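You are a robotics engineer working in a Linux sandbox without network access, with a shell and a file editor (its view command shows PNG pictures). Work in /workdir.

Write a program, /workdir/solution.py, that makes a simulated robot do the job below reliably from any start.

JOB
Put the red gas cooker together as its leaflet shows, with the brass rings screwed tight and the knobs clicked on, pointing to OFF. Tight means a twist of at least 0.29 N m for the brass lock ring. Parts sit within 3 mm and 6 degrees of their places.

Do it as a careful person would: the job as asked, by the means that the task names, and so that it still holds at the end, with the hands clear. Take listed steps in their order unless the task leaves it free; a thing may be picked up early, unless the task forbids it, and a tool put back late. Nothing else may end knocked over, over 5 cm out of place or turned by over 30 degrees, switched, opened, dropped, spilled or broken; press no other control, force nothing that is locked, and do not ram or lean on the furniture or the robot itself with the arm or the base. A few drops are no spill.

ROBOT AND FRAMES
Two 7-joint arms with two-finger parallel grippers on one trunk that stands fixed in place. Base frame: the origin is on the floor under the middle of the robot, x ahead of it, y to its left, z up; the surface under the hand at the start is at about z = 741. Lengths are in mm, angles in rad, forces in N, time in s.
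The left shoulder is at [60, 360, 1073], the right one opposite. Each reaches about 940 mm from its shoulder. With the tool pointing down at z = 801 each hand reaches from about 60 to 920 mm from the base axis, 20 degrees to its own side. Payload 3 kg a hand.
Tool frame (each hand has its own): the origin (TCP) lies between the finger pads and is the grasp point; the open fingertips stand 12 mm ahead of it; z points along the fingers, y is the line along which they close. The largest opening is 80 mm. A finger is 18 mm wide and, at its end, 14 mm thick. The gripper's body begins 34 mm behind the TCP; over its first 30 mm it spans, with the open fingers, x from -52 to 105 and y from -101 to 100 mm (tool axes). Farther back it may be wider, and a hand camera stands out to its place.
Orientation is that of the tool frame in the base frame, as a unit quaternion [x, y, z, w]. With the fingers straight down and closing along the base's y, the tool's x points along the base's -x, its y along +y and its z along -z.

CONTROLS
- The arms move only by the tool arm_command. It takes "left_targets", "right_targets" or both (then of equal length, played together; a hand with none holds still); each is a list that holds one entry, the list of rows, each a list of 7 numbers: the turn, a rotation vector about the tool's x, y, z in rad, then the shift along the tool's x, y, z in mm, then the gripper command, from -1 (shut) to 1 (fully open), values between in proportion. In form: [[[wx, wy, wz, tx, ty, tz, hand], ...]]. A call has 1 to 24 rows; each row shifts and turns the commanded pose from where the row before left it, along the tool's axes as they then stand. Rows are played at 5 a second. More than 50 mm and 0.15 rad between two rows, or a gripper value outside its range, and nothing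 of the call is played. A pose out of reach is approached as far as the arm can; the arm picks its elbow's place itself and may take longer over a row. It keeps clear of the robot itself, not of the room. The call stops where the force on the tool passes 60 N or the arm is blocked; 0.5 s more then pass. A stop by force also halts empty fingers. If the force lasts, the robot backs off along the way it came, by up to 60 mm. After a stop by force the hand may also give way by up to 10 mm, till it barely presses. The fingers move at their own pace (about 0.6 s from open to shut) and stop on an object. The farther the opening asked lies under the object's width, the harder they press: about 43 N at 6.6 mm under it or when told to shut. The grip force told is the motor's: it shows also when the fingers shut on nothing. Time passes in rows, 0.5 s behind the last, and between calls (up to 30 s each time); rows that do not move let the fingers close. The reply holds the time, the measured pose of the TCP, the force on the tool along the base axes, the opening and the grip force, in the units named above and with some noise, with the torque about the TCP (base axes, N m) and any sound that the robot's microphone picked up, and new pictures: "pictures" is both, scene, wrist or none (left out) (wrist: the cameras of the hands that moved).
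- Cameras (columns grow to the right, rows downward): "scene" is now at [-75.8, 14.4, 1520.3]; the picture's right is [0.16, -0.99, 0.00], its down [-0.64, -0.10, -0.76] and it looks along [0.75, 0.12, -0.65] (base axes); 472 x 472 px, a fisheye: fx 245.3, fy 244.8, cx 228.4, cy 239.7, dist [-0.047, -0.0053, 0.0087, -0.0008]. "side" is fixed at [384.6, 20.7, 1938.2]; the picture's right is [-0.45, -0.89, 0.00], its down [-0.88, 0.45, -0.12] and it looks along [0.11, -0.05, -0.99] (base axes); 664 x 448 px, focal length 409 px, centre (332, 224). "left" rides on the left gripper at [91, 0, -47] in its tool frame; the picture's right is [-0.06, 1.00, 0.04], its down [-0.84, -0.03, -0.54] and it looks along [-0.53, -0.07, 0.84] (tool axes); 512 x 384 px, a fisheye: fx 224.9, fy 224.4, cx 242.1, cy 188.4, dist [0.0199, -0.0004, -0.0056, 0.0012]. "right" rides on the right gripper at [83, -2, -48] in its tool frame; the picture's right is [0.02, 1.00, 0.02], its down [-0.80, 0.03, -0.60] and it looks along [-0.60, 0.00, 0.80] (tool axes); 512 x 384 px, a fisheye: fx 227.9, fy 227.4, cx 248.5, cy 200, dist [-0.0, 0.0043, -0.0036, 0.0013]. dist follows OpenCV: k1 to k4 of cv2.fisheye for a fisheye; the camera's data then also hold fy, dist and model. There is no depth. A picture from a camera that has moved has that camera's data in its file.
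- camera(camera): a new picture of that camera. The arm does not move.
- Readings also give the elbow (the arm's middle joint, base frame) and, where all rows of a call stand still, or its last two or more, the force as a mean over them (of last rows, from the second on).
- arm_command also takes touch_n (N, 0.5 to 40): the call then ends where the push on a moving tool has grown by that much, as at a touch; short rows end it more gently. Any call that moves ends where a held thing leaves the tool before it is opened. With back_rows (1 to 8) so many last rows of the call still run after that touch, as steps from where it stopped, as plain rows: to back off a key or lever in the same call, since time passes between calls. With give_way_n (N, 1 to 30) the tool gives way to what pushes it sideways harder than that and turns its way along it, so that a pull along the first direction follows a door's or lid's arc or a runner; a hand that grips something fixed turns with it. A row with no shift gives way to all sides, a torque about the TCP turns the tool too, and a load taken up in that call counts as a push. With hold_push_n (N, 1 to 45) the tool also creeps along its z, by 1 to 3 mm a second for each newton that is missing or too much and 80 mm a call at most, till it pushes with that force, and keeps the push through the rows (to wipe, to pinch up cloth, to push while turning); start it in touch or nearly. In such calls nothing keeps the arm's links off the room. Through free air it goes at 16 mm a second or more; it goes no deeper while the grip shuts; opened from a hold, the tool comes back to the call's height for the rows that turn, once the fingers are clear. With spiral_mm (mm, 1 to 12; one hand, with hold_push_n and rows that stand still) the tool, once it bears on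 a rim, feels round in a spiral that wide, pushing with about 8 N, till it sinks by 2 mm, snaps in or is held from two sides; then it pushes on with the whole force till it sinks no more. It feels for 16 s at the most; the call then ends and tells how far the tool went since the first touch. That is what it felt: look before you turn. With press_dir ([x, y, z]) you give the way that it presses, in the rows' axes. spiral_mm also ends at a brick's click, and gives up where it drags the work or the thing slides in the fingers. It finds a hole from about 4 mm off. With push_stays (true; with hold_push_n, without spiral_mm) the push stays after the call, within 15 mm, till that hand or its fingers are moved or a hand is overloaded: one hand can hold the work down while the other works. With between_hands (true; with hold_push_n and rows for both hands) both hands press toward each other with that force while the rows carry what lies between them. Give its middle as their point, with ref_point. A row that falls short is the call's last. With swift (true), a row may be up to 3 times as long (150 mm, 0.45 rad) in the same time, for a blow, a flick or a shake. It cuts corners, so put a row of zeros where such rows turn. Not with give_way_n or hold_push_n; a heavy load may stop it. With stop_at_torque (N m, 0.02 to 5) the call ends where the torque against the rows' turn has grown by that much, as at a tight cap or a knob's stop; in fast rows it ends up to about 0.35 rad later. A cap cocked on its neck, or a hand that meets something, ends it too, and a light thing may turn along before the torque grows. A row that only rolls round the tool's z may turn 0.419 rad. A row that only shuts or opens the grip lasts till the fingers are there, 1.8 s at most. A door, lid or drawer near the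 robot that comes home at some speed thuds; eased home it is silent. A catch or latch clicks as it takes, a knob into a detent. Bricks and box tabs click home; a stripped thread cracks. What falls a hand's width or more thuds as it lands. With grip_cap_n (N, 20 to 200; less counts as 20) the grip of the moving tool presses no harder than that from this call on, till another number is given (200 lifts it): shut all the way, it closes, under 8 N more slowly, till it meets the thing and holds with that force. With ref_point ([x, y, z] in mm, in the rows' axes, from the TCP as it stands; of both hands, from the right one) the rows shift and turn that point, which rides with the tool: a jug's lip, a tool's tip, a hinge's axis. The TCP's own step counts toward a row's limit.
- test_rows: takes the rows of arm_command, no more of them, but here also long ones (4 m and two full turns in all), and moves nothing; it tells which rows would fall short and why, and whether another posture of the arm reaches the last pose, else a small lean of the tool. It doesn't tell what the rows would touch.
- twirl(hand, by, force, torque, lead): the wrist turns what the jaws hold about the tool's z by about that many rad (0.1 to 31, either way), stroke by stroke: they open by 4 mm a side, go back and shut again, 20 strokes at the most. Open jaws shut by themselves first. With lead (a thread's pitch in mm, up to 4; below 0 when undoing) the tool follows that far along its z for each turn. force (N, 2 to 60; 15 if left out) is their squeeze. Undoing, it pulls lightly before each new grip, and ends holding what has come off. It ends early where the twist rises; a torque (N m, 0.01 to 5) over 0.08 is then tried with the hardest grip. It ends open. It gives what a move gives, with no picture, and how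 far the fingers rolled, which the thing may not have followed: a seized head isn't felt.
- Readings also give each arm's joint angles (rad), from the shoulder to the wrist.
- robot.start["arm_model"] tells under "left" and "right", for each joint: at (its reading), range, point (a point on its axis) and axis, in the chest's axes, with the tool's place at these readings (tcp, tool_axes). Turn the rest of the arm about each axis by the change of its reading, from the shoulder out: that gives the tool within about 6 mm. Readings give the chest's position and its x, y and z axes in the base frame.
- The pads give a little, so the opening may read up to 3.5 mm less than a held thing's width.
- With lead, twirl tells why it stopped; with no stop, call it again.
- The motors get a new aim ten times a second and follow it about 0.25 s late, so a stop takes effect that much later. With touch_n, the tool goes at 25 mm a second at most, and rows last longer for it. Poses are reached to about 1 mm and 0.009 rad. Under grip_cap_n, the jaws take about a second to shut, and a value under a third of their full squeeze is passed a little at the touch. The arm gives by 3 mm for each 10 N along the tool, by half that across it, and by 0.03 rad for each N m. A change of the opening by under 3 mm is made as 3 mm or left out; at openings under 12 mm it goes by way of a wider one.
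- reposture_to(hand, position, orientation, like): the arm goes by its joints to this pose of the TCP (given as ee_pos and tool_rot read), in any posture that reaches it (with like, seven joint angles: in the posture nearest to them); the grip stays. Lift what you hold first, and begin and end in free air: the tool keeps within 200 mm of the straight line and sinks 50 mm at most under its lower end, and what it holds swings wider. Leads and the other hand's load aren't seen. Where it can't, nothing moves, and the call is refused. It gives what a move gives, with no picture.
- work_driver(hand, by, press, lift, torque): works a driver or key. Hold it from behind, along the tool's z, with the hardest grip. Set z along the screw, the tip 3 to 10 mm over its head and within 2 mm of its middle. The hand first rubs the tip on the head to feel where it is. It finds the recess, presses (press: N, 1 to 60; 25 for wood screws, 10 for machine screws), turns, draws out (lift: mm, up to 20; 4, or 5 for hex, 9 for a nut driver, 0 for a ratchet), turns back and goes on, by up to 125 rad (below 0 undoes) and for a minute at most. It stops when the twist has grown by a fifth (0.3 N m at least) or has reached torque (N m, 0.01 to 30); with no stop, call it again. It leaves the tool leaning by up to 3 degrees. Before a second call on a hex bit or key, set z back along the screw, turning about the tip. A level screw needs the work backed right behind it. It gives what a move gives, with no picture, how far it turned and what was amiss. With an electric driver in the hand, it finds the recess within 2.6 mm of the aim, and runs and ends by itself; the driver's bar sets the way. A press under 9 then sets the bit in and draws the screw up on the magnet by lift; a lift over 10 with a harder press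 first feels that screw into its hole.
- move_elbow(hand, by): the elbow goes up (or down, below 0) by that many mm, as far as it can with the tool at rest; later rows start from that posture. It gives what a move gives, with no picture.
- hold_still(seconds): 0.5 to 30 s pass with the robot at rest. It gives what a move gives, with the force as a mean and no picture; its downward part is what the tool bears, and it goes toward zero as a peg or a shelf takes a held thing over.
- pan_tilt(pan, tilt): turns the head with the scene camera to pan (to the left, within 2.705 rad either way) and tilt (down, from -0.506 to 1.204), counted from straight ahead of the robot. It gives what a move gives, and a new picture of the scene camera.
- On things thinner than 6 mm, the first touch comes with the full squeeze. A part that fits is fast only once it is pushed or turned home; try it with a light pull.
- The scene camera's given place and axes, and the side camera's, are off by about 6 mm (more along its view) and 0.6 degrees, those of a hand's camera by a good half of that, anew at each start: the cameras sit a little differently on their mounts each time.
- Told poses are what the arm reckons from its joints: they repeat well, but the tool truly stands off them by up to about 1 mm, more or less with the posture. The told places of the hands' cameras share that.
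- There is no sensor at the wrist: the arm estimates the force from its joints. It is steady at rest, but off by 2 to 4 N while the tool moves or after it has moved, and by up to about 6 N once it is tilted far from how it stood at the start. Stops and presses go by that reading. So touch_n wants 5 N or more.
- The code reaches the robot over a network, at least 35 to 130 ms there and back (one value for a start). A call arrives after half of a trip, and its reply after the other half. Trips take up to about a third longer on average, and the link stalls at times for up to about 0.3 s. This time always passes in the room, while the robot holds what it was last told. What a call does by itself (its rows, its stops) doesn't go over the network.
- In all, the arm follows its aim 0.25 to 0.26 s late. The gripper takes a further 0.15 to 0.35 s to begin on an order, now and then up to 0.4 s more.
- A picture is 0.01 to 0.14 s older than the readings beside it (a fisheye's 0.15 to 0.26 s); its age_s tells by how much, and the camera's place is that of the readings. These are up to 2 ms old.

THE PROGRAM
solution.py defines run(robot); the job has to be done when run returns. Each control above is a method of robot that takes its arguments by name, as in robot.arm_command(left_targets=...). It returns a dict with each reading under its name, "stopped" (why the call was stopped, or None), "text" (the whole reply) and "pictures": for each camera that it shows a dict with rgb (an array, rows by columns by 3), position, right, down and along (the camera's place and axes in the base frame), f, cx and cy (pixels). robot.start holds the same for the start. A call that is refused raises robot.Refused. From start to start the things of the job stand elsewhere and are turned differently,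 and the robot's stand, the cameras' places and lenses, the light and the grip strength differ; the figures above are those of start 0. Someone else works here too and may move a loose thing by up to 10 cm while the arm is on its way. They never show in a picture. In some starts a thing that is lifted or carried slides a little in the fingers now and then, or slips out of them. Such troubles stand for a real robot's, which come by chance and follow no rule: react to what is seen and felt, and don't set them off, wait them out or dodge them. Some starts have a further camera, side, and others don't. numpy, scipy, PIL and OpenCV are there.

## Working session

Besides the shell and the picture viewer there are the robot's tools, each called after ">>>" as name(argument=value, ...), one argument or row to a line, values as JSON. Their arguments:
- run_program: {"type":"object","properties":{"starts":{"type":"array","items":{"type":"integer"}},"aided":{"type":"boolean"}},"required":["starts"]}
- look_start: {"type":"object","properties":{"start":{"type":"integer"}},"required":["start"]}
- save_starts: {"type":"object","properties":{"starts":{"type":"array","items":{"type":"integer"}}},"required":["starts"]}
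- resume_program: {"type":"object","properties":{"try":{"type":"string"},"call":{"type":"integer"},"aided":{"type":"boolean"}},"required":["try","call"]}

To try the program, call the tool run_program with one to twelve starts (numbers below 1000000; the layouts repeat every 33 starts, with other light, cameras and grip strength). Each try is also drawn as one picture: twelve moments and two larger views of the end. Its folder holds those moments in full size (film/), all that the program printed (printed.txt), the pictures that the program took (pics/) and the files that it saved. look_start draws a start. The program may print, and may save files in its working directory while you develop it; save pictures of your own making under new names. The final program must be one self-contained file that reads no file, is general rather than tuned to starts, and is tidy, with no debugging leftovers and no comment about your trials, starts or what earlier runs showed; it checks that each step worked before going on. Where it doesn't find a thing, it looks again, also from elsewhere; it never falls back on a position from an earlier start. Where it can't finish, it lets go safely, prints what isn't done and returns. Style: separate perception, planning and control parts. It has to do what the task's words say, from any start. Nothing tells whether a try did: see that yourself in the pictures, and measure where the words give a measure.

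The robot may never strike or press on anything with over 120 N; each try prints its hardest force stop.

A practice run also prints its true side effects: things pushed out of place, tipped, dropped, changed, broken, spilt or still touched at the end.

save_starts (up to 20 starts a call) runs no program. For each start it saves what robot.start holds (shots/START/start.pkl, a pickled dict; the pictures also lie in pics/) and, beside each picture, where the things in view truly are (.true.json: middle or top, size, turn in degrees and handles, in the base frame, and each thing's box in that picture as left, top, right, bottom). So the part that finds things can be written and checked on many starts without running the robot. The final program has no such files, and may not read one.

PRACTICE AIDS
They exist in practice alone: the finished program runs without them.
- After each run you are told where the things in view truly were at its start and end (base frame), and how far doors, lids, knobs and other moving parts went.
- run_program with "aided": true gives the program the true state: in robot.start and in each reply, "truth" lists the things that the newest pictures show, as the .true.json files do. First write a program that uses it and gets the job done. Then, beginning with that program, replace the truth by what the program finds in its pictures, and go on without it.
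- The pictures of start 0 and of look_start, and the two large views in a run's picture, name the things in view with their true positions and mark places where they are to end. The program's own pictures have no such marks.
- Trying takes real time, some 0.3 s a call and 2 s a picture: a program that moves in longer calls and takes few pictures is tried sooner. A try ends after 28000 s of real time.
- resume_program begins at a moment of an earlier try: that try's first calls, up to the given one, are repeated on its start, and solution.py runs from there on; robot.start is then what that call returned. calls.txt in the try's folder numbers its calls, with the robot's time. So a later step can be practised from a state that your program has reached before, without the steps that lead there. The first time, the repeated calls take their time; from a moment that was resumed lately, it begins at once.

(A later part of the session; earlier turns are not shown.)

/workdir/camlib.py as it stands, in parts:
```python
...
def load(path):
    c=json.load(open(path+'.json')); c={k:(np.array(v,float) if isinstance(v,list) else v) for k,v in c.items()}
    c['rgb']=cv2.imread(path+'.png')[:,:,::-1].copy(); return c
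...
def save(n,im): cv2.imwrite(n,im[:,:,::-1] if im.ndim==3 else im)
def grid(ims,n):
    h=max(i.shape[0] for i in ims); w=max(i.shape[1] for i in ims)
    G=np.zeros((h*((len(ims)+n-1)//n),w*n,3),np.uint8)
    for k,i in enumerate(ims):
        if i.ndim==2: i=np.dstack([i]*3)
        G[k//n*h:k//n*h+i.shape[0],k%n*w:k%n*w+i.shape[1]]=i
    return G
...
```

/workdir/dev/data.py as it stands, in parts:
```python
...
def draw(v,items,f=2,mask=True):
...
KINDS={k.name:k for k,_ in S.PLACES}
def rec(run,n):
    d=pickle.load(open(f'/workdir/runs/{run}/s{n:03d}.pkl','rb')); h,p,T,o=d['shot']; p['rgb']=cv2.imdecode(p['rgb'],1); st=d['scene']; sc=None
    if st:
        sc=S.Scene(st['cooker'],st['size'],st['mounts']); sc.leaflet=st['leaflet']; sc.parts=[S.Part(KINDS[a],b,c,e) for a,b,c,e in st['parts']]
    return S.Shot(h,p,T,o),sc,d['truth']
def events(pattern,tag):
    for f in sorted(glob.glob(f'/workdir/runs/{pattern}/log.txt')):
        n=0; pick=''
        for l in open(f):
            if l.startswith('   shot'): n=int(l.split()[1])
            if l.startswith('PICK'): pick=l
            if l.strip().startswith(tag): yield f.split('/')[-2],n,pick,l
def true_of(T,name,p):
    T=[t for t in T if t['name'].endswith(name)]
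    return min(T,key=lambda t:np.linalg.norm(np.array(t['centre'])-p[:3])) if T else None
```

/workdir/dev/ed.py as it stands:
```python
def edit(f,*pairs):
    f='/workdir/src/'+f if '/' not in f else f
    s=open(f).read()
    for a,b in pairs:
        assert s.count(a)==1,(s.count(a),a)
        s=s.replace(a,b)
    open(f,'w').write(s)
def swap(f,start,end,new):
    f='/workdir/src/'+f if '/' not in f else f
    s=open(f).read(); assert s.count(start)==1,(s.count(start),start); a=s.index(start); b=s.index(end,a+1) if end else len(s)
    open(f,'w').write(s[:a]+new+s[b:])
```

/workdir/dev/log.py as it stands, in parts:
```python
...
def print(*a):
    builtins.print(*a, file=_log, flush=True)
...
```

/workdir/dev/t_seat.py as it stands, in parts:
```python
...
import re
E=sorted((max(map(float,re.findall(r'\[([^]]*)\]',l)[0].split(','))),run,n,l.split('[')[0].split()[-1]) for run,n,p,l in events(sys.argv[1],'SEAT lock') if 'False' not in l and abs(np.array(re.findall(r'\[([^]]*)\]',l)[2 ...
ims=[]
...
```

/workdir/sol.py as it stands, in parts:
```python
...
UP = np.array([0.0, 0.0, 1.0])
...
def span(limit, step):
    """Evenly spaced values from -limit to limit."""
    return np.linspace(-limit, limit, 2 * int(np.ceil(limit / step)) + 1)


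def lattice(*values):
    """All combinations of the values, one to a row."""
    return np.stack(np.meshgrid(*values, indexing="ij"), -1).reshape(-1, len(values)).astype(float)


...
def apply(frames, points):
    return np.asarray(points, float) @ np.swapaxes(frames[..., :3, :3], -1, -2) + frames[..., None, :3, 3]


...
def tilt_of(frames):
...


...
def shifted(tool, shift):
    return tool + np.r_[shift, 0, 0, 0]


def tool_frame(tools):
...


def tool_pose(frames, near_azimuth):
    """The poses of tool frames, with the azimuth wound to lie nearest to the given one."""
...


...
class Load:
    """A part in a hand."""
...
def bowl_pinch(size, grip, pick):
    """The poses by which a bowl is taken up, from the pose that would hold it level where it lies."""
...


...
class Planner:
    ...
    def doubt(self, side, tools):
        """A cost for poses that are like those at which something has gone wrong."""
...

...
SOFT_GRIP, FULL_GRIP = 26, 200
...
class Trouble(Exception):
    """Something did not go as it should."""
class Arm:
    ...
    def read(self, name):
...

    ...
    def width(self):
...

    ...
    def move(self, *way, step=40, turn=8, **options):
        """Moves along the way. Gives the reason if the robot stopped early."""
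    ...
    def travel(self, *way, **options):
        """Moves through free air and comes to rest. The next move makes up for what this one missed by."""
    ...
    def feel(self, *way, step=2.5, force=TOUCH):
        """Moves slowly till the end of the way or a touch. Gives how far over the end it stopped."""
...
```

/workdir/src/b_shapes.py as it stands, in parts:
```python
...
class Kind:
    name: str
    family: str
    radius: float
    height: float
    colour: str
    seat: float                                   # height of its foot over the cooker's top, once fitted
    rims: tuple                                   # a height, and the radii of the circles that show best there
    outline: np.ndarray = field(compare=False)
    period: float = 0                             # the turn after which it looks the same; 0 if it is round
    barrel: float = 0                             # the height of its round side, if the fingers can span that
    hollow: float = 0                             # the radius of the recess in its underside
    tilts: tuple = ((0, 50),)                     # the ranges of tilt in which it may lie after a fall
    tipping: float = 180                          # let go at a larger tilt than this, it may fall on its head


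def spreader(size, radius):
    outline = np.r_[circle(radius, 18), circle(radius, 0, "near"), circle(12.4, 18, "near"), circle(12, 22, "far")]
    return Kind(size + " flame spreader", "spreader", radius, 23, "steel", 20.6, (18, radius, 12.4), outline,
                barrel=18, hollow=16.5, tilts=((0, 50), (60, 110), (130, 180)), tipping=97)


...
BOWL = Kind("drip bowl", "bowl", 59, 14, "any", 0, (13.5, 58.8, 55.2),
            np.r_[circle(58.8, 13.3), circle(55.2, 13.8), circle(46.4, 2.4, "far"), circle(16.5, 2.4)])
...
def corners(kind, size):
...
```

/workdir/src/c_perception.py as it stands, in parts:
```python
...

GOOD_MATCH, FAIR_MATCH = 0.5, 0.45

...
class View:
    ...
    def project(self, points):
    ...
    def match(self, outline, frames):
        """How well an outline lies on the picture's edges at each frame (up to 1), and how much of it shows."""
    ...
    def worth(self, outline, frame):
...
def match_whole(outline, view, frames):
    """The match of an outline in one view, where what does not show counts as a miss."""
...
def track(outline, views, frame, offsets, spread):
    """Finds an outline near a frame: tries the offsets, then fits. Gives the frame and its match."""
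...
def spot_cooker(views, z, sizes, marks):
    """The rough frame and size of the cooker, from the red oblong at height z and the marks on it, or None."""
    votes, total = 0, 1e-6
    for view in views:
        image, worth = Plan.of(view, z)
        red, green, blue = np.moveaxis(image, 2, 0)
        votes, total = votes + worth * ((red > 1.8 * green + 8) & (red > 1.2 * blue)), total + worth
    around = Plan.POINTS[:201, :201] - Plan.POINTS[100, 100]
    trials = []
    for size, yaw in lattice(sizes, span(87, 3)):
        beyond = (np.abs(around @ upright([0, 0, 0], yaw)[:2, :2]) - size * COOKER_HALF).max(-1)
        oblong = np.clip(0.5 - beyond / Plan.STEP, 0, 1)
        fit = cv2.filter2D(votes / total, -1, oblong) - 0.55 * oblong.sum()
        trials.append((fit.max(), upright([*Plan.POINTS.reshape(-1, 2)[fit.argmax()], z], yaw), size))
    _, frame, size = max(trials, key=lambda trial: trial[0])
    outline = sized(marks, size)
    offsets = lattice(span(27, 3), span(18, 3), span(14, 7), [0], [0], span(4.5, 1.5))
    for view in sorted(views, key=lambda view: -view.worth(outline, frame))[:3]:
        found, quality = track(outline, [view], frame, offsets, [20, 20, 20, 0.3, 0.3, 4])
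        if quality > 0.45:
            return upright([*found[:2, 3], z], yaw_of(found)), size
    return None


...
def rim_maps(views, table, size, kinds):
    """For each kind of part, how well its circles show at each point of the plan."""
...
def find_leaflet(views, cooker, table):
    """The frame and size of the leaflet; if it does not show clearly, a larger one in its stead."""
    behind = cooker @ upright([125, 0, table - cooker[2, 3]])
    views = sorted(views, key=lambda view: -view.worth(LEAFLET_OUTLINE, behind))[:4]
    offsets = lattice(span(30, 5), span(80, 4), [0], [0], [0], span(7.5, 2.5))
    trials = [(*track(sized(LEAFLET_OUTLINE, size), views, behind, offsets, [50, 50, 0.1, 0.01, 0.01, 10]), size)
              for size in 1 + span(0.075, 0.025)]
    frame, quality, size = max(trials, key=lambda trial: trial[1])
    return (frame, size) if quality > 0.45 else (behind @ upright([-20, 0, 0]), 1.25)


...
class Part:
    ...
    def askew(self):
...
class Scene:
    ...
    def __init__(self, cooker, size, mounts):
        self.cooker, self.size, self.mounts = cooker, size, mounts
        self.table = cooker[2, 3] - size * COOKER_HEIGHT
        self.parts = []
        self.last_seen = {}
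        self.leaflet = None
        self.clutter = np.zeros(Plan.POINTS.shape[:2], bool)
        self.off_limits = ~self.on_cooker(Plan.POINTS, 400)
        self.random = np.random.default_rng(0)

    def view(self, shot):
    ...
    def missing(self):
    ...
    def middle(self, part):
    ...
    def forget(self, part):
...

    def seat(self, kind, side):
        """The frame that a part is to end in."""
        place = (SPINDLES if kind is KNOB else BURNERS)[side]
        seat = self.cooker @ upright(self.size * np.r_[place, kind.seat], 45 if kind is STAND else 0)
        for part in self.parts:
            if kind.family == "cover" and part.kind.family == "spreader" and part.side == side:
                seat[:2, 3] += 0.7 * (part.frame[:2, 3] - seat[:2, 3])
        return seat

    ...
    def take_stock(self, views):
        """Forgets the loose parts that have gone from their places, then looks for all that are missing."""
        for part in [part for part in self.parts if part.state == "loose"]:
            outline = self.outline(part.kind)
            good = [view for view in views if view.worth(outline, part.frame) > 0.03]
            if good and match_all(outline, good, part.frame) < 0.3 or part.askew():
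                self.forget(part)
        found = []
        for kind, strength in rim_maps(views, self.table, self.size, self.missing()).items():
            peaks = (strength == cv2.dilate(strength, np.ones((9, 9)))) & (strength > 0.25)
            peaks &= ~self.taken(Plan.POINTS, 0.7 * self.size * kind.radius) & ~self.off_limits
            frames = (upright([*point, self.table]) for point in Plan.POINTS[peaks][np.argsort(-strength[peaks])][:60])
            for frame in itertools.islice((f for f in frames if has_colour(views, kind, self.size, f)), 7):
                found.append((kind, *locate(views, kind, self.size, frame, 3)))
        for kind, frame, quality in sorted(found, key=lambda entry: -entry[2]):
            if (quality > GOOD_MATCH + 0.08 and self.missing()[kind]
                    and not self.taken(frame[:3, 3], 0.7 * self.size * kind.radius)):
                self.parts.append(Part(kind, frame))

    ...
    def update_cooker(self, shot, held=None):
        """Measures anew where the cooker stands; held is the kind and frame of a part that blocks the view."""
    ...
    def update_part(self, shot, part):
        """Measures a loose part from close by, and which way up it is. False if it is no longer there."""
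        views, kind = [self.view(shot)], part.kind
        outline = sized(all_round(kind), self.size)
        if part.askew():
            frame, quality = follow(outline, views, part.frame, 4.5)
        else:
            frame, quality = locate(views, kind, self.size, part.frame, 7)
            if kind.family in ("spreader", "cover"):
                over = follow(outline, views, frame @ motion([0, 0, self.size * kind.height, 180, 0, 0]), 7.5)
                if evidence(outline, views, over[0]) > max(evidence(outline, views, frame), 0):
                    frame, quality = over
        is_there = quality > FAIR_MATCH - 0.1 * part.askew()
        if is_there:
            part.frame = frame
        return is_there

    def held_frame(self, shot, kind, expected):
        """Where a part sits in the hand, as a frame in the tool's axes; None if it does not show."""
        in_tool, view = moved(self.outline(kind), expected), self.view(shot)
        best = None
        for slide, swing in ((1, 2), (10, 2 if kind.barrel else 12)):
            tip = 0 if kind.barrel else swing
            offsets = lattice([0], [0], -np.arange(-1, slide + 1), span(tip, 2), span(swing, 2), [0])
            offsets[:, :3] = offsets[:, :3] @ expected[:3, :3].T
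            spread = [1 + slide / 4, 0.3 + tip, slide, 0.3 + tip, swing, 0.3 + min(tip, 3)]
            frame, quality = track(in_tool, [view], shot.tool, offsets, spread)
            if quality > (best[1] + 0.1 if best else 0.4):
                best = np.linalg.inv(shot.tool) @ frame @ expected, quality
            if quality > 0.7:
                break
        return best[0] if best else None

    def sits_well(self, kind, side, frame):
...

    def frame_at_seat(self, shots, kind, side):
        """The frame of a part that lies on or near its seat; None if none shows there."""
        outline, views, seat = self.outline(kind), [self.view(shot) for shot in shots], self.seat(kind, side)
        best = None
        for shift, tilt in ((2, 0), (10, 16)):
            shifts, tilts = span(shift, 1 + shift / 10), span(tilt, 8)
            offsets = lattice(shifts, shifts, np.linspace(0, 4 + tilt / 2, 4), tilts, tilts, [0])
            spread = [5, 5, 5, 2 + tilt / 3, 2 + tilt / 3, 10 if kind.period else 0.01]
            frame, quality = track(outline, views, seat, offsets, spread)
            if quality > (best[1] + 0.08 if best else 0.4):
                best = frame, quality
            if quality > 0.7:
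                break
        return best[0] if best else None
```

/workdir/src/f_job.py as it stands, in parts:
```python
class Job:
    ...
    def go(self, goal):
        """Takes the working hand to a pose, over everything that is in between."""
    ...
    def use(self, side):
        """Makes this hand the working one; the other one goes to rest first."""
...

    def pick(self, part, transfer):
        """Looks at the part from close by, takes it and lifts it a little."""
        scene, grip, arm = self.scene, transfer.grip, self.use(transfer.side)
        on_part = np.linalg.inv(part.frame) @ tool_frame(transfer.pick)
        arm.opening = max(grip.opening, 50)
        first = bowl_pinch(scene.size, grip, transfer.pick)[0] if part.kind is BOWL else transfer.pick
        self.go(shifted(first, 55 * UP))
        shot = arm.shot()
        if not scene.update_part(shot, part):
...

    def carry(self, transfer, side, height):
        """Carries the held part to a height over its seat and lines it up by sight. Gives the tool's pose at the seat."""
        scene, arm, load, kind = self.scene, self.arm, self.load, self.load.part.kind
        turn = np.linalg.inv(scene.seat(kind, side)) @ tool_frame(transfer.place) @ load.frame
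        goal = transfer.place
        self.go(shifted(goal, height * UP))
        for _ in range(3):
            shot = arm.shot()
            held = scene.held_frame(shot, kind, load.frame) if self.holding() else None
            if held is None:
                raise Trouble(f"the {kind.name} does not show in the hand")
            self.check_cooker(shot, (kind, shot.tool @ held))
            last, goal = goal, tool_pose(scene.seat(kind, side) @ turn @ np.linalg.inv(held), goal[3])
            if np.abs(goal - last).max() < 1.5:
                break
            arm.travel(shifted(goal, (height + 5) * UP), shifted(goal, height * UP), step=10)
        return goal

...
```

View /tmp/f.png

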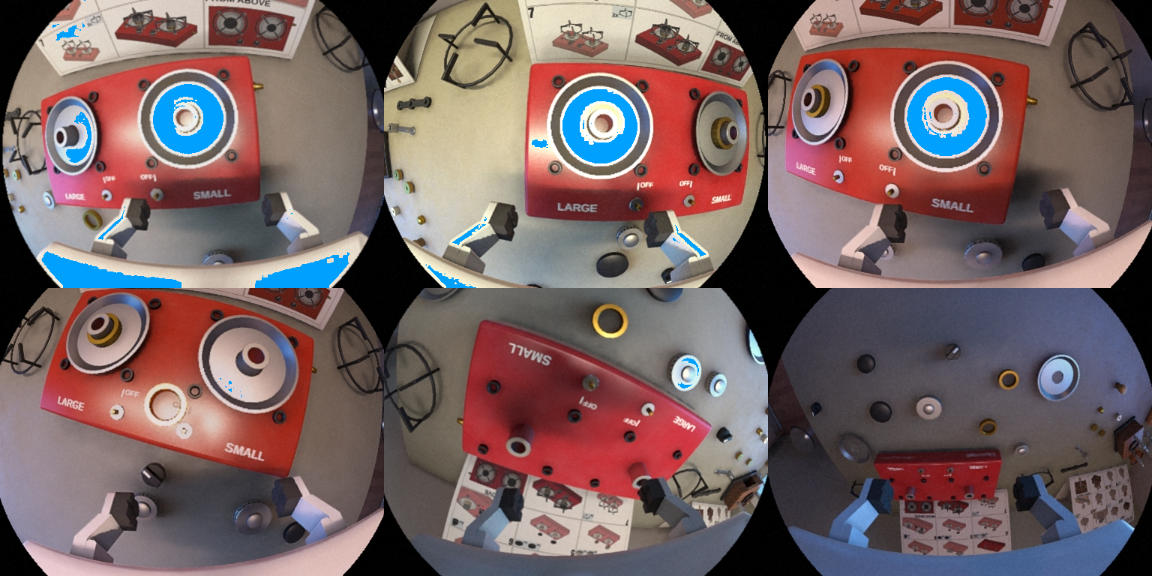

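```bash
cd /workdir && python - <<'EOF'
import sys; sys.path.insert(0,'dev')
from ed import *
swap('c_perception.py','    def frame_at_seat',None,'''    def frame_at_seat(self, shots, kind, side):
        """The frame of a part on or near its seat; None if it shows in none of the shots (glare may blind one)."""
        outline, views, seat = self.outline(kind), [self.view(shot) for shot in shots], self.seat(kind, side)
        best, best_quality = None, -1
        for shift, tilt in ((2, 0), (10, 16)):
            shifts, tilts = span(shift, 1 + shift / 10), span(tilt, 8)
            offsets = lattice(shifts, shifts, np.linspace(0, 4 + tilt / 2, 4), tilts, tilts, [0])
            spread = [5, 5, 5, 2 + tilt / 3, 2 + tilt / 3, 10 if kind.period else 0.01]
            frame, quality = track(outline, views, seat, offsets, spread)
            if quality > best_quality + 0.08:
                best, best_quality = frame, quality
            if quality > 0.7:
                break
        return best if any(match_whole(outline, view, best) > 0.4 for view in views) else None
''')
EOF
python dev/build.py; cd dev; python - <<'EOF'
from data import *
import re, collections
Q=collections.defaultdict(list)
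for f in sorted(glob.glob('/workdir/runs/02[78]_*/log.txt')):
    L=open(f).read().splitlines(); run=f.split('/')[-2]
    for i,l in enumerate(L):
        if l.startswith('  SEAT') and L[i-1].startswith('  COOKER'):
            n=int(L[i-2].split()[1]); w=l[7:l.index('[')].split(); k=KINDS[' '.join(w[:-1])]
            sh,sc,T=rec(run,n); shots=[rec(run,n-1)[0],sh]; ok=sc.update_cooker(sh); F=sc.frame_at_seat(shots,k,w[-1])
            if not ok or F is None or not sc.sits_well(k,w[-1],F): print('BAD',run,n,l[:150]); continue
            Q[k.family].append(max(S.match_whole(sc.outline(k),sc.view(s),F) for s in shots))
for k,v in Q.items(): print(k,len(v),np.sort(v)[:5].round(2))
P=collections.defaultdict(list)
for tag in ('PART','HELD'):
  for run,n,pick,l in events('02[78]_*',tag):
    if 'False' not in l: P[tag,pick[5:pick.index('[')].split()[-2]].append(max(map(float,re.findall(r'\[([^]]*)\]',l)[0].split(',')[-1 if 'knob' in l else 0:])))
for k,v in P.items(): print(k,len(v),np.sort(v)[:5].round(2))
print([ (r,n,l[:90]) for r,n,p,l in events('02[78]_*','HELD') if 'False' in l])
EOF
```

```text
bowl 44 [0.76 0.88 0.88 0.88 0.88]
ring 44 [0.55 0.57 0.58 0.6  0.6 ]
spreader 40 [0.62 0.69 0.7  0.71 0.72]
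cover 37 [0.72 0.79 0.79 0.8  0.81]
knob 35 [0.8  0.81 0.81 0.82 0.83]
stand 32 [0.6  0.64 0.64 0.64 0.65]
('PART', 'bowl') 60 [0.53 0.59 0.61 0.62 0.62]
('PART', 'ring') 74 [0.52 0.65 0.67 0.7  0.74]
('PART', 'spreader') 90 [0.45 0.49 0.49 0.5  0.53]
('PART', 'cover') 81 [0.45 0.53 0.61 0.62 0.65]
('PART', 'knob') 44 [0.72 0.78 0.8  0.83 0.83]
('PART', 'stand') 60 [0.57 0.58 0.58 0.58 0.6 ]
('HELD', 'bowl') 64 [0.55 0.56 0.58 0.63 0.63]
('HELD', 'ring') 46 [0.7  0.72 0.73 0.74 0.74]
('HELD', 'spreader') 60 [0.62 0.64 0.64 0.66 0.67]
('HELD', 'cover') 36 [0.59 0.61 0.64 0.66 0.67]
('HELD', 'knob') 42 [0.54 0.57 0.59 0.59 0.59]
('HELD', 'stand') 65 [0.55 0.55 0.57 0.57 0.58]
[]
```

```bash
cd /workdir && grep "PART.*False" runs/02[78]_*/log.txt | grep -v "knob\|stand" | cut -c6-150 | sed 's/log.txt//; s/\[-*0.0 .* -*0.0\]//'; grep "PART.* True \[0.[45]" runs/02[78]_*/log.txt | grep -v "knob\|stand" | cut -c6-170 | sed 's/log.txt//' | head -12; grep -m1 STOCK runs/02[5-8]_*/log.txt | grep -v "missing \[\]" | cut -c1-150
```

```text
027_start40/:  PART lock ring False [0.06]  -0.0 TRUE d[-64.7 -21.7 -0.2] yaw 249.0 tilt 0
027_start40/:  PART lock ring False [0.02]  -0.0 TRUE d[-31.9 -10.6 -0.4] yaw 249.0 tilt 0
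027_start54/:  PART lock ring False [0.02]  -0.0 TRUE d[-66.7 -36.6 0.5] yaw 44.0 tilt 0
027_start54/:  PART lock ring False [0.4]  -0.0 TRUE d[-12.5 -7.3 0.2] yaw 44.0 tilt 0
027_start75/:  PART drip bowl False [-0.02]  -0.0 TRUE d[-46.4 -68.2 0.4] yaw 139.0 tilt 0
027_start77/:  PART lock ring False [0.04]  -0.0 TRUE d[-43.4 -42.4 0.4] yaw 175.0 tilt 0
027_start77/:  PART lock ring False [0.03]  -0.0 TRUE d[-23.8 -22.3 0.1] yaw 174.0 tilt 0
027_start78/:  PART drip bowl False [-0.01]  -0.0 TRUE d[19.7 54.9 0.5] yaw 189.0 tilt 0
027_start83/:  PART lock ring False [0.02]  -0.0 TRUE d[43.9 66.8 0.3] yaw 48.0 tilt 0
028_start66/:  PART lock ring False [0.01]  -0.0 TRUE d[-69.2 44.6 0.3] yaw 60.0 tilt 0
028_start66/:  PART lock ring False [0.23]  -146.4 TRUE d[2.4 11.2 -15.5] yaw 37.0 tilt 180
028_start67/:  PART small flame spreader False [0.39, 0.2]  -0.0 TRUE d[0.6 0.3 1.1] yaw -26.0 tilt 0
028_start67/:  PART small flame spreader False [0.44, 0.23]  -0.0 TRUE d[0.5 0.2 1.3] yaw -26.0 tilt 0
028_start69/:  PART small flame spreader False [0.31]  7.8 TRUE d[-269.5 -40.9 -75.5] yaw 17.0 tilt 90
028_start69/:  PART small flame spreader False [0.08]  -70.1 TRUE d[-361.7 -101.6 -76.6] yaw 17.0 tilt 90
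027_start76/:  PART large flame spreader True [0.57, 0.32] [0.5 0.6 0.1 -0.0 -0.0 0.0] -0.0 TRUE d[-0.3 -0.5 0.2] yaw 161.0 tilt 0
027_start77/:  PART small flame spreader True [0.58, 0.35] [-0.2 0.3 -0.0 0.0 0.0 -0.0] -0.0 TRUE d[0.8 0.7 0.8] yaw -18.0 tilt 0
027_start78/:  PART drip bowl True [0.53] [3.3 7.1 0.1 0.0 -0.0 0.0] 0.0 TRUE d[0.9 3.2 -0.4] yaw 188.0 tilt 0
027_start79/:  PART large flame spreader True [0.55, 0.42] [-0.2 -1.1 0.1 0.0 -0.0 0.0] -0.0 TRUE d[0.8 -0.6 -0.4] yaw 228.0 tilt 0
027_start79/:  PART small flame spreader True [0.5, 0.38] [-0.2 -0.0 -0.0 0.0 -0.0 -0.0] -0.0 TRUE d[1.3 -0.5 -0.5] yaw -67.0 tilt 0
027_start82/:  PART small flame spreader True [0.57, 0.4] [0.2 -0.5 -0.1 0.0 -0.0 -0.0] -0.0 TRUE d[-0.0 0.7 0.8] yaw -8.0 tilt 0
028_start66/:  PART small flame spreader True [0.59] [-1.5 -0.4 -1.3 0.0 0.0 0.0] 7.9 TRUE d[7.5 -5.6 -31.2] yaw 29.0 tilt 140
028_start66/:  PART large flame spreader True [0.53, 0.78] [0.7 -1.2 21.4 180.0 -0.0 0.0] -0.0 TRUE d[-0.9 -0.8 -22.2] yaw 137.0 tilt 180
028_start66/:  PART large flame spreader True [0.55] [-3.1 -0.3 0.0 0.0 -0.0 0.0] -0.0 TRUE d[2.1 -1.2 -22.2] yaw 137.0 tilt 180
028_start66/:  PART large flame spreader True [0.52, 0.72] [-0.2 -0.1 21.5 180.0 0.0 0.0] 0.0 TRUE d[-0.5 -0.7 -21.9] yaw 149.0 tilt 180
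028_start66/:  PART large flame spreader True [0.57, 0.73] [0.3 1.0 21.5 180.0 -0.0 0.0] -0.0 TRUE d[-1.0 0.3 -21.7] yaw -2.0 tilt 180
028_start66/:  PART large flame spreader True [0.48, 0.73] [-0.6 -0.1 21.5 180.0 0.0 0.0] 0.0 TRUE d[-0.6 -0.6 -21.7] yaw 208.0 tilt 180
```

```bash
cd /workdir/dev && cat > t_stock2.py <<'EOF'
from data import *
import collections,os
R={}
for d in sorted(glob.glob('/workdir/runs/02[3-9]_*')+glob.glob('/workdir/runs/03*')): 
    if os.path.exists(d+'/s015.pkl'): R[d.split('_')[-1]]=d.split('/')[-1]
out=[]
for run in list(R.values())[int(sys.argv[1])::2]:
    sh,sc,T=rec(run,15)
    if sc is None: print(run,'none'); continue
    recs=[rec(run,i) for i in range(1,9)]; V=[sc.view(r[0]) for r in recs]; T=sum((r[2] for r in recs),[]); sc.parts=[]
    old=S.locate
    def loc(views,kind,size,frame,reach):
        F,q=old(views,kind,size,frame,reach); t=true_of(T,kind.name,F[:3,3]); out.append((run,kind.name,q,t is not None and np.linalg.norm(t['centre'][:2]-F[:2,3])<4,tuple(t['centre']) if t else 0)); return F,q
    S.locate=loc; sc.take_stock(V); S.locate=old
pickle.dump(out,open(f'/tmp/st{sys.argv[1]}.pkl','wb'))
EOF
time (python t_stock2.py 0 & python t_stock2.py 1; wait); cat > t_stock3.py <<'EOF'
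import pickle,numpy as np
O=pickle.load(open('/tmp/st0.pkl','rb'))+pickle.load(open('/tmp/st1.pkl','rb'))
for k in sorted({o[1] for o in O}):
    B={}
    for o in O:
        if o[1]==k and o[3]: B[o[0],o[4]]=max(B.get((o[0],o[4]),0),o[2])
    print(k,len(B),[(r[-2:],round(q,2)) for q,r in sorted((q,r[0]) for r,q in B.items())[:5]],'false',np.sort([o[2] for o in O if o[1]==k and not o[3]])[-4:].round(2))
EOF
python t_stock3.py
```

```text
drip bowl 94 [('76', 0.76), ('67', 0.76), ('69', 0.77), ('69', 0.77), ('45', 0.78)] false [0.33 0.36 0.36 0.36]
knob 94 [('58', 0.66), ('87', 0.66), ('54', 0.66), ('67', 0.66), ('52', 0.69)] false [0.56 0.56 0.59 0.63]
large burner cover 47 [('65', 0.87), ('76', 0.93), ('66', 0.93), ('50', 0.93), ('78', 0.95)] false [0.27 0.29]
large flame spreader 47 [('49', 0.65), ('79', 0.69), ('82', 0.69), ('35', 0.72), ('58', 0.77)] false [0.61 0.63 0.63 0.65]
lock ring 94 [('35', 0.83), ('67', 0.84), ('59', 0.84), ('82', 0.84), ('58', 0.85)] false []
pot stand 94 [('50', 0.69), ('67', 0.69), ('76', 0.69), ('65', 0.69), ('52', 0.72)] false [0.33 0.33 0.33 0.37]
small burner cover 47 [('50', 0.92), ('76', 0.92), ('54', 0.92), ('69', 0.94), ('78', 0.94)] false [0.68 0.68 0.69 0.69]
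small flame spreader 47 [('63', 0.61), ('79', 0.66), ('69', 0.66), ('36', 0.68), ('46', 0.73)] false [0.6  0.6  0.64 0.65]
real	2m41.547s
user	4m59.378s
sys	0m6.528s
```

```bash
cd /workdir/dev && sed -i "s/tuple(t\['centre'\]) if t else 0))/tuple(t['centre']) if t else 0,(lambda u:(u['name'],tuple(u['centre']),round(np.linalg.norm(u['centre'][:2]-F[:2,3]))))(true_of(T,'',F[:3,3])),F))/" t_stock2.py; (python t_stock2.py 0 & python t_stock2.py 1; wait); cat >> t_stock3.py <<'EOF'
B={}
for o in O:
    if o[3]: B[o[0],o[4]]=max(B.get((o[0],o[4]),0),o[2])
L=[(round(o[2]-max(B.get((o[0],o[5][1]),0) if o[5][2]<50 else 0,min([q for (r,c),q in B.items() if r==o[0] and any(p[0]==r and p[4]==c and p[1]==o[1] and p[3] for p in O)])),2),o[0][-2:],o[1],round(o[2],2),o[5][0],o[5][2],round(B.get((o[0],o[5][1]),0),2)) for o in O if not o[3] and o[2]>0.5]
for l in sorted(L)[::-1][:10]: print(l)
print([(l[1],l[2],l[3],l[4],l[5]) for l in L if l[6]==0 or l[5]>50][:40].__len__(), max([(l[3],l[2]) for l in L if (l[6]==0 or l[5]>50) and 'spreader' in l[2]]+[(0,'')]))
EOF
python t_stock3.py | tail -11; python - <<'EOF'
from data import *
O=pickle.load(open('/tmp/st0.pkl','rb'))+pickle.load(open('/tmp/st1.pkl','rb')); ims=[]
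for s,name in (('63','small flame spreader'),('49','large flame spreader'),('79','small flame spreader')):
    o=[o for o in O if o[0].endswith(s) and o[1]==name and o[3]][0]; sc=rec(o[0],15)[1]; k=KINDS[name]; V=sorted([sc.view(rec(o[0],i)[0]) for i in range(1,9)],key=lambda v:-v.worth(sc.outline(k),o[6]))[:3]
    n=[n for r,n,p,l in events(o[0],'PART '+name)][0]; V.append(sc.view(rec(o[0],n)[0]))
    for v in V:
        f=4; u=(f*v.project([o[6][:3,3]+10*S.UP])[0]).astype(int); print(s,np.round(v.match(sc.outline(k),o[6])[0],2),end=' ')
        ims.append(cv2.copyMakeBorder(draw(v,[(sc.outline(k)[::3],o[6])],f,False),130,130,140,140,0)[u[1]:u[1]+260,u[0]:u[0]+280])
save('/tmp/f.png',grid(ims,4))
EOF
```

```text
(-0.28, '60', 'small burner cover', 0.69, 'large burner cover', 8, 0.97)
(-0.29, '87', 'small burner cover', 0.68, 'large burner cover', 7, 0.97)
(-0.29, '74', 'small burner cover', 0.69, 'large burner cover', 8, 0.97)
(-0.29, '54', 'small burner cover', 0.67, 'large burner cover', 8, 0.96)
(-0.3, '67', 'small burner cover', 0.66, 'large burner cover', 7, 0.96)
(-0.3, '48', 'small burner cover', 0.68, 'large burner cover', 8, 0.98)
(-0.3, '40', 'small flame spreader', 0.51, 'large flame spreader', 8, 0.79)
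(-0.31, '70', 'small flame spreader', 0.65, 'small burner cover', 1, 0.96)
(-0.31, '67', 'small flame spreader', 0.52, 'large flame spreader', 9, 0.83)
(-0.31, '67', 'large flame spreader', 0.65, 'large burner cover', 0, 0.96)
0 (0, '')
63 0.53 63 0.62 63 0.83 63 0.83 49 0.52 49 0.79 49 0.82 49 0.72 79 0.84 79 0.5 79 0.59 79 0.5 
```

View /tmp/f.png

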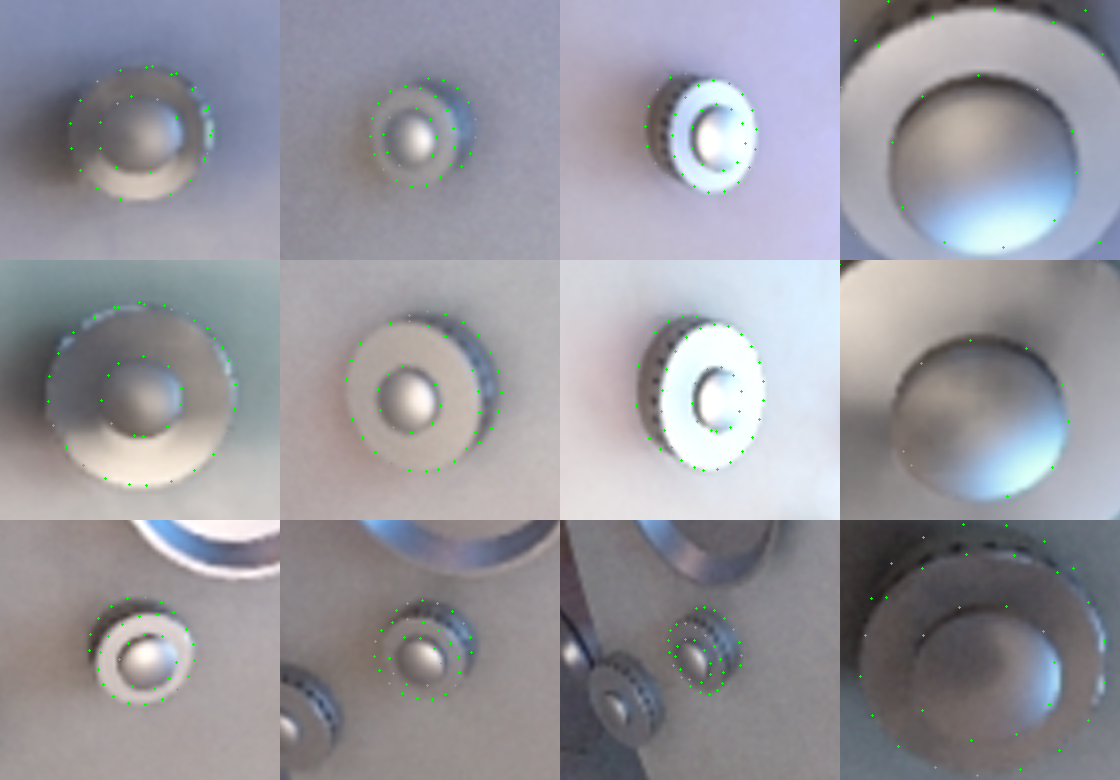

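```bash
cd /workdir && python - <<'EOF'
import sys; sys.path.insert(0,'dev')
from ed import *
edit('b_shapes.py',
("tilts=((0, 50), (60, 110), (130, 180)), tipping=97)","tilts=((0, 50), (60, 110), (130, 180)), tipping=97, faintness=0.1)"),
("""it may fall on its head
""","""it may fall on its head
    faintness: float = 0                          # how much worse than the others it may match, on a grey table
"""))
edit('c_perception.py',
("        self.last_seen = {}\n","        self.last_seen = {}\n        self.doubted = set()\n"),
("""    def seat(self, kind, side):""",'''    def doubt(self, part):
        """Forgets a part that does not lie as it seemed to; it will be sought from close by."""
        self.forget(part)
        self.doubted.add(part.kind)

    def seat(self, kind, side):'''),
("""        found = []
        for kind, strength in rim_maps(views, self.table, self.size, self.missing()).items():
""","""        sought, self.doubted, found = [kind for kind in self.missing() if kind not in self.doubted], set(), []
        for kind, strength in rim_maps(views, self.table, self.size, sought).items():
"""),
("quality > GOOD_MATCH + 0.08 and","quality > CLEAR_MATCH - kind.faintness and"),
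("GOOD_MATCH, FAIR_MATCH = 0.5, 0.45","CLEAR_MATCH, GOOD_MATCH, FAIR_MATCH, POOR_MATCH = 0.58, 0.5, 0.45, 0.4"),
("is_there = quality > FAIR_MATCH - 0.1 * part.askew()","is_there = quality > FAIR_MATCH - max(kind.faintness, 0.1 * part.askew())"),
("        if quality > 0.45:\n","        if quality > FAIR_MATCH:\n"),
("(frame, size) if quality > 0.45 else","(frame, size) if quality > FAIR_MATCH else"),
("best[1] + 0.1 if best else 0.4)","best[1] + 0.1 if best else POOR_MATCH)"),
("view, best) > 0.4 for","view, best) > POOR_MATCH for"))
swap('f_job.py','    def pick(self, part, transfer):','    def carry(','''    def sight(self, part):
        """Measures a loose part from where the hand is; if it has shifted, till two measurements agree."""
        scene = self.scene
        for _ in range(4):
            shot, expected = self.arm.shot(), scene.middle(part)
            if not scene.update_part(shot, part):
                break
            if np.linalg.norm(scene.middle(part) - expected) < 3:
                return
        scene.forget(part)
        scene.take_stock([scene.view(shot)])
        raise Trouble(f"the {part.kind.name} is not where it was")

    def pick(self, part, transfer):
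        """Looks at the part from close by, takes it and lifts it a little."""
        scene, grip, arm = self.scene, transfer.grip, self.use(transfer.side)
        on_part = np.linalg.inv(part.frame) @ tool_frame(transfer.pick)
        arm.opening = max(grip.opening, 50)
        first = bowl_pinch(scene.size, grip, transfer.pick)[0] if part.kind is BOWL else transfer.pick
        self.go(shifted(first, 55 * UP))
        self.sight(part)
        goal = tool_pose(part.frame @ on_part, transfer.pick[3])
        if tilt_of(tool_frame(goal)) < 90:
            raise Trouble(f"the {part.kind.name} lies upside down")
        way = bowl_pinch(scene.size, grip, goal) if part.kind is BOWL else [goal]
        self.grasp(part, grip, way[0])
        part.state = "held"
        self.load = Load(part, grip, np.linalg.inv(tool_frame(grip.tool)), way[0])
        if part.kind is BOWL:
            arm.move(way[1], turn=2.3)
            arm.move(way[2], step=3)
        arm.grip(0, FULL_GRIP)
        arm.travel(shifted(arm.aim, 30 * UP), step=10)

    def grasp(self, part, grip, tool):
        """Feels down round a part to a pose, and shuts the fingers softly."""
        scene, arm = self.scene, self.arm
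        clear = apply(part.frame, corners(part.kind, scene.size))[:, 2].max() + 21 - tool[2]
        closing = tool_frame(tool)[:3, 1]
        out = (UP - closing[2] * closing) / (1 - closing[2] ** 2)
        arm.opening = grip.opening
        arm.travel(shifted(tool, (clear + 10) * out), shifted(tool, clear * out), step=8)
        if arm.feel(shifted(tool, (clear - 3) * out), tool, step=3.5) > 4:
            scene.doubt(part)
            raise Trouble(f"the fingers met something over the {part.kind.name}")
        if arm.reply["stopped"]:
            arm.move(shifted(arm.aim, 1.5 * UP))
        arm.grip(0, SOFT_GRIP)
        if not max(grip.width - 5, 0.4) < arm.width() < grip.width + 4 + 8 * (part.kind is BOWL):
            scene.doubt(part)
            raise Trouble(f"the fingers missed the {part.kind.name}")

''')
EOF
python dev/build.py; python -c "import solution"; grep -B12 -m1 "TROUBLE the fingers missed" runs/028_start66/log.txt | sed 's/ q\[.*\]//; s/{.*}//' | cut -c1-160;  grep -B6 "TROUBLE the .* arm fell short" runs/028_start71/log.txt | cut -c1-200; grep -B4 -m1 "TROUBLE the fingers met" runs/028_start87/log.txt | cut -c1-150
```

```text
   306.7 r to [713.9 5.8 898.0 14.2 30.0 0.0] e [-0.1 0.8 -0.4 -0.2 -0.1 0.4] F [0.0 -0.1 -0.9] Tz 0.07 w 79.9/80  
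   shot 44
  COOKER True [0.76] [0.3 0.4 -0.2 0.0 0.0 0.0]
  SEAT drip bowl left [0.88] [0.4 -0.8 0.2 0.5 -0.4 0.0] TRUE d[0.7 -0.9 0.1] yaw 169.0 tilt 0
   315.6 r to [430.0 -480.0 1060.0 -180.0 0.0 0.0] e [-0.1 0.8 2.3 -0.0 0.3 0.1] F [0.4 -0.2 0.0] Tz 0.04 w 79.9/80  
PICK lock ring left [406.1 78.1 759.6 120.0 22.0 0.0] [774.3 39.9 814.1 -19.6 22.0 -0.0] 0.59 t 315.6
   320.0 l to [406.1 78.1 814.6 120.0 22.0 0.0] e [1.3 1.5 -2.5 0.4 0.3 0.1] F [2.7 -1.8 1.3] Tz 0.05 w 56.9/56  
   shot 45
  PART lock ring True [0.84] [1.2 0.3 -0.1 0.0 0.0 -0.0] -0.0 TRUE d[-1.2 -0.4 0.3] yaw 61.0 tilt 0
   322.1 l to [407.2 78.4 774.7 120.0 22.0 0.0] e [-0.8 -0.4 0.5 -0.1 0.2 0.1] F [1.3 -1.3 3.5] Tz 0.05 w 56.9/56   
   323.8 l to [407.2 78.4 759.5 120.0 22.0 0.0] e [0.8 0.5 0.5 0.0 0.0 -0.3] F [1.6 -1.9 2.8] Tz -0.01 w 56.9/56   
   326.2 l to [407.2 78.4 759.5 120.0 22.0 0.0] e [0.6 0.7 0.5 0.1 -0.5 -0.2] F [0.8 -3.0 1.1] Tz 0.03 w 0.0/0   
TROUBLE the fingers missed the lock ring
  UNREACHABLE right [620.3 72.3 764.5 -30.0 22.0 0.0] [764.2 -285.6 826.5 -36.2 22.0 -0.0] 7 rows right hand would fall short: row 1, 2, 3, 4, 5, 6, 7 (row 1: joint 5, 6 at its end (1 is at the should
  UNREACHABLE right [620.3 72.3 763.7 -190.0 12.0 -0.0] [764.2 -285.6 825.6 -76.2 12.0 -0.0] 20 rows right hand would fall short: row 1, 2, 3, 4, 5, 6, 7, 8, 9, 10, 11, 12, 13, 14, 15, 16, 17, 18, 19,
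  UNREACHABLE right [620.3 72.3 762.1 -220.0 0.0 -0.0] [764.2 -285.6 824.0 -256.2 -0.0 0.0] 17 rows right hand would fall short: row 1, 2, 3, 4, 5, 6, 7, 8, 9, 10, 11, 12, 13, 14, 15, 16, 17 (row 1: j
  UNREACHABLE right [620.3 72.3 763.7 -190.0 12.0 -0.0] [764.2 -285.6 825.6 -36.2 12.0 -0.0] 21 rows right hand would fall short: row 1, 2, 3, 4, 5, 6, 7, 8, 9, 10, 11, 12, 13, 14, 15, 16, 17, 18, 19,
  UNREACHABLE right [620.3 72.3 762.1 -200.0 0.0 -0.0] [764.2 -285.6 824.0 -256.2 -0.0 0.0] 17 rows right hand would fall short: row 1, 2, 3, 4, 5, 6, 7, 8, 9, 10, 11, 12, 13, 14, 15, 16, 17 (row 1: j
  UNREACHABLE right [620.3 72.3 762.1 -210.0 0.0 -0.0] [764.2 -285.6 824.0 -76.2 0.0 -0.0] 21 rows right hand would fall short: row 1, 2, 3, 4, 5, 6, 7, 8, 9, 10, 11, 12, 13, 14, 15, 16, 17, 18, 19, 2
TROUBLE the right arm fell short of a pose
Trouble: the right arm fell short of a pose.
   322.7 r to [674.7 -306.9 922.1 -381.8 27.9 0.4] e [0.0 0.0 -0.1 0.0 0.0 -0.1] F [1.8 0.1 -1.3] Tz -0.06 w 79.5/80  q[0.6 0.7 -0.7 1.6 -2.9 -0.6 0.4] 
   323.5 r to [674.7 -306.9 922.1 -381.8 27.9 0.4] e [0.0 0.0 -0.1 0.0 0.0 -0.1] F [1.8 0.2 -1.3] Tz -0.07 w 79.5/80 {'grip_cap_n': 200}  
TROUBLE the right arm fell short of a pose
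   shot 110
  PART small burner cover True [0.79] [0.6 -1.7 0.0 0.0 0.0 -0.0] 0.0 TRUE d[0.0 -1.7 -13.8] yaw 49.0 tilt 180
   1057.9 l to [604.0 -64.3 777.8 140.0 -12.0 -0.0] e [0.7 0.4 0.6 0.0 -0.1 0.1] F [0.4 -0.6 0.3] Tz 0.03 w 58.0/58   
   1060.5 l to [604.0 -64.3 751.9 140.0 -12.0 -0.0] e [-0.7 -0.2 5.6 -0.1 0.4 -0.2] F [-0.7 -0.7 1.2] Tz 0.07 w 58.0/58 {'touch_n': 8}  stopped in row
TROUBLE the fingers met something over the small burner cover
```

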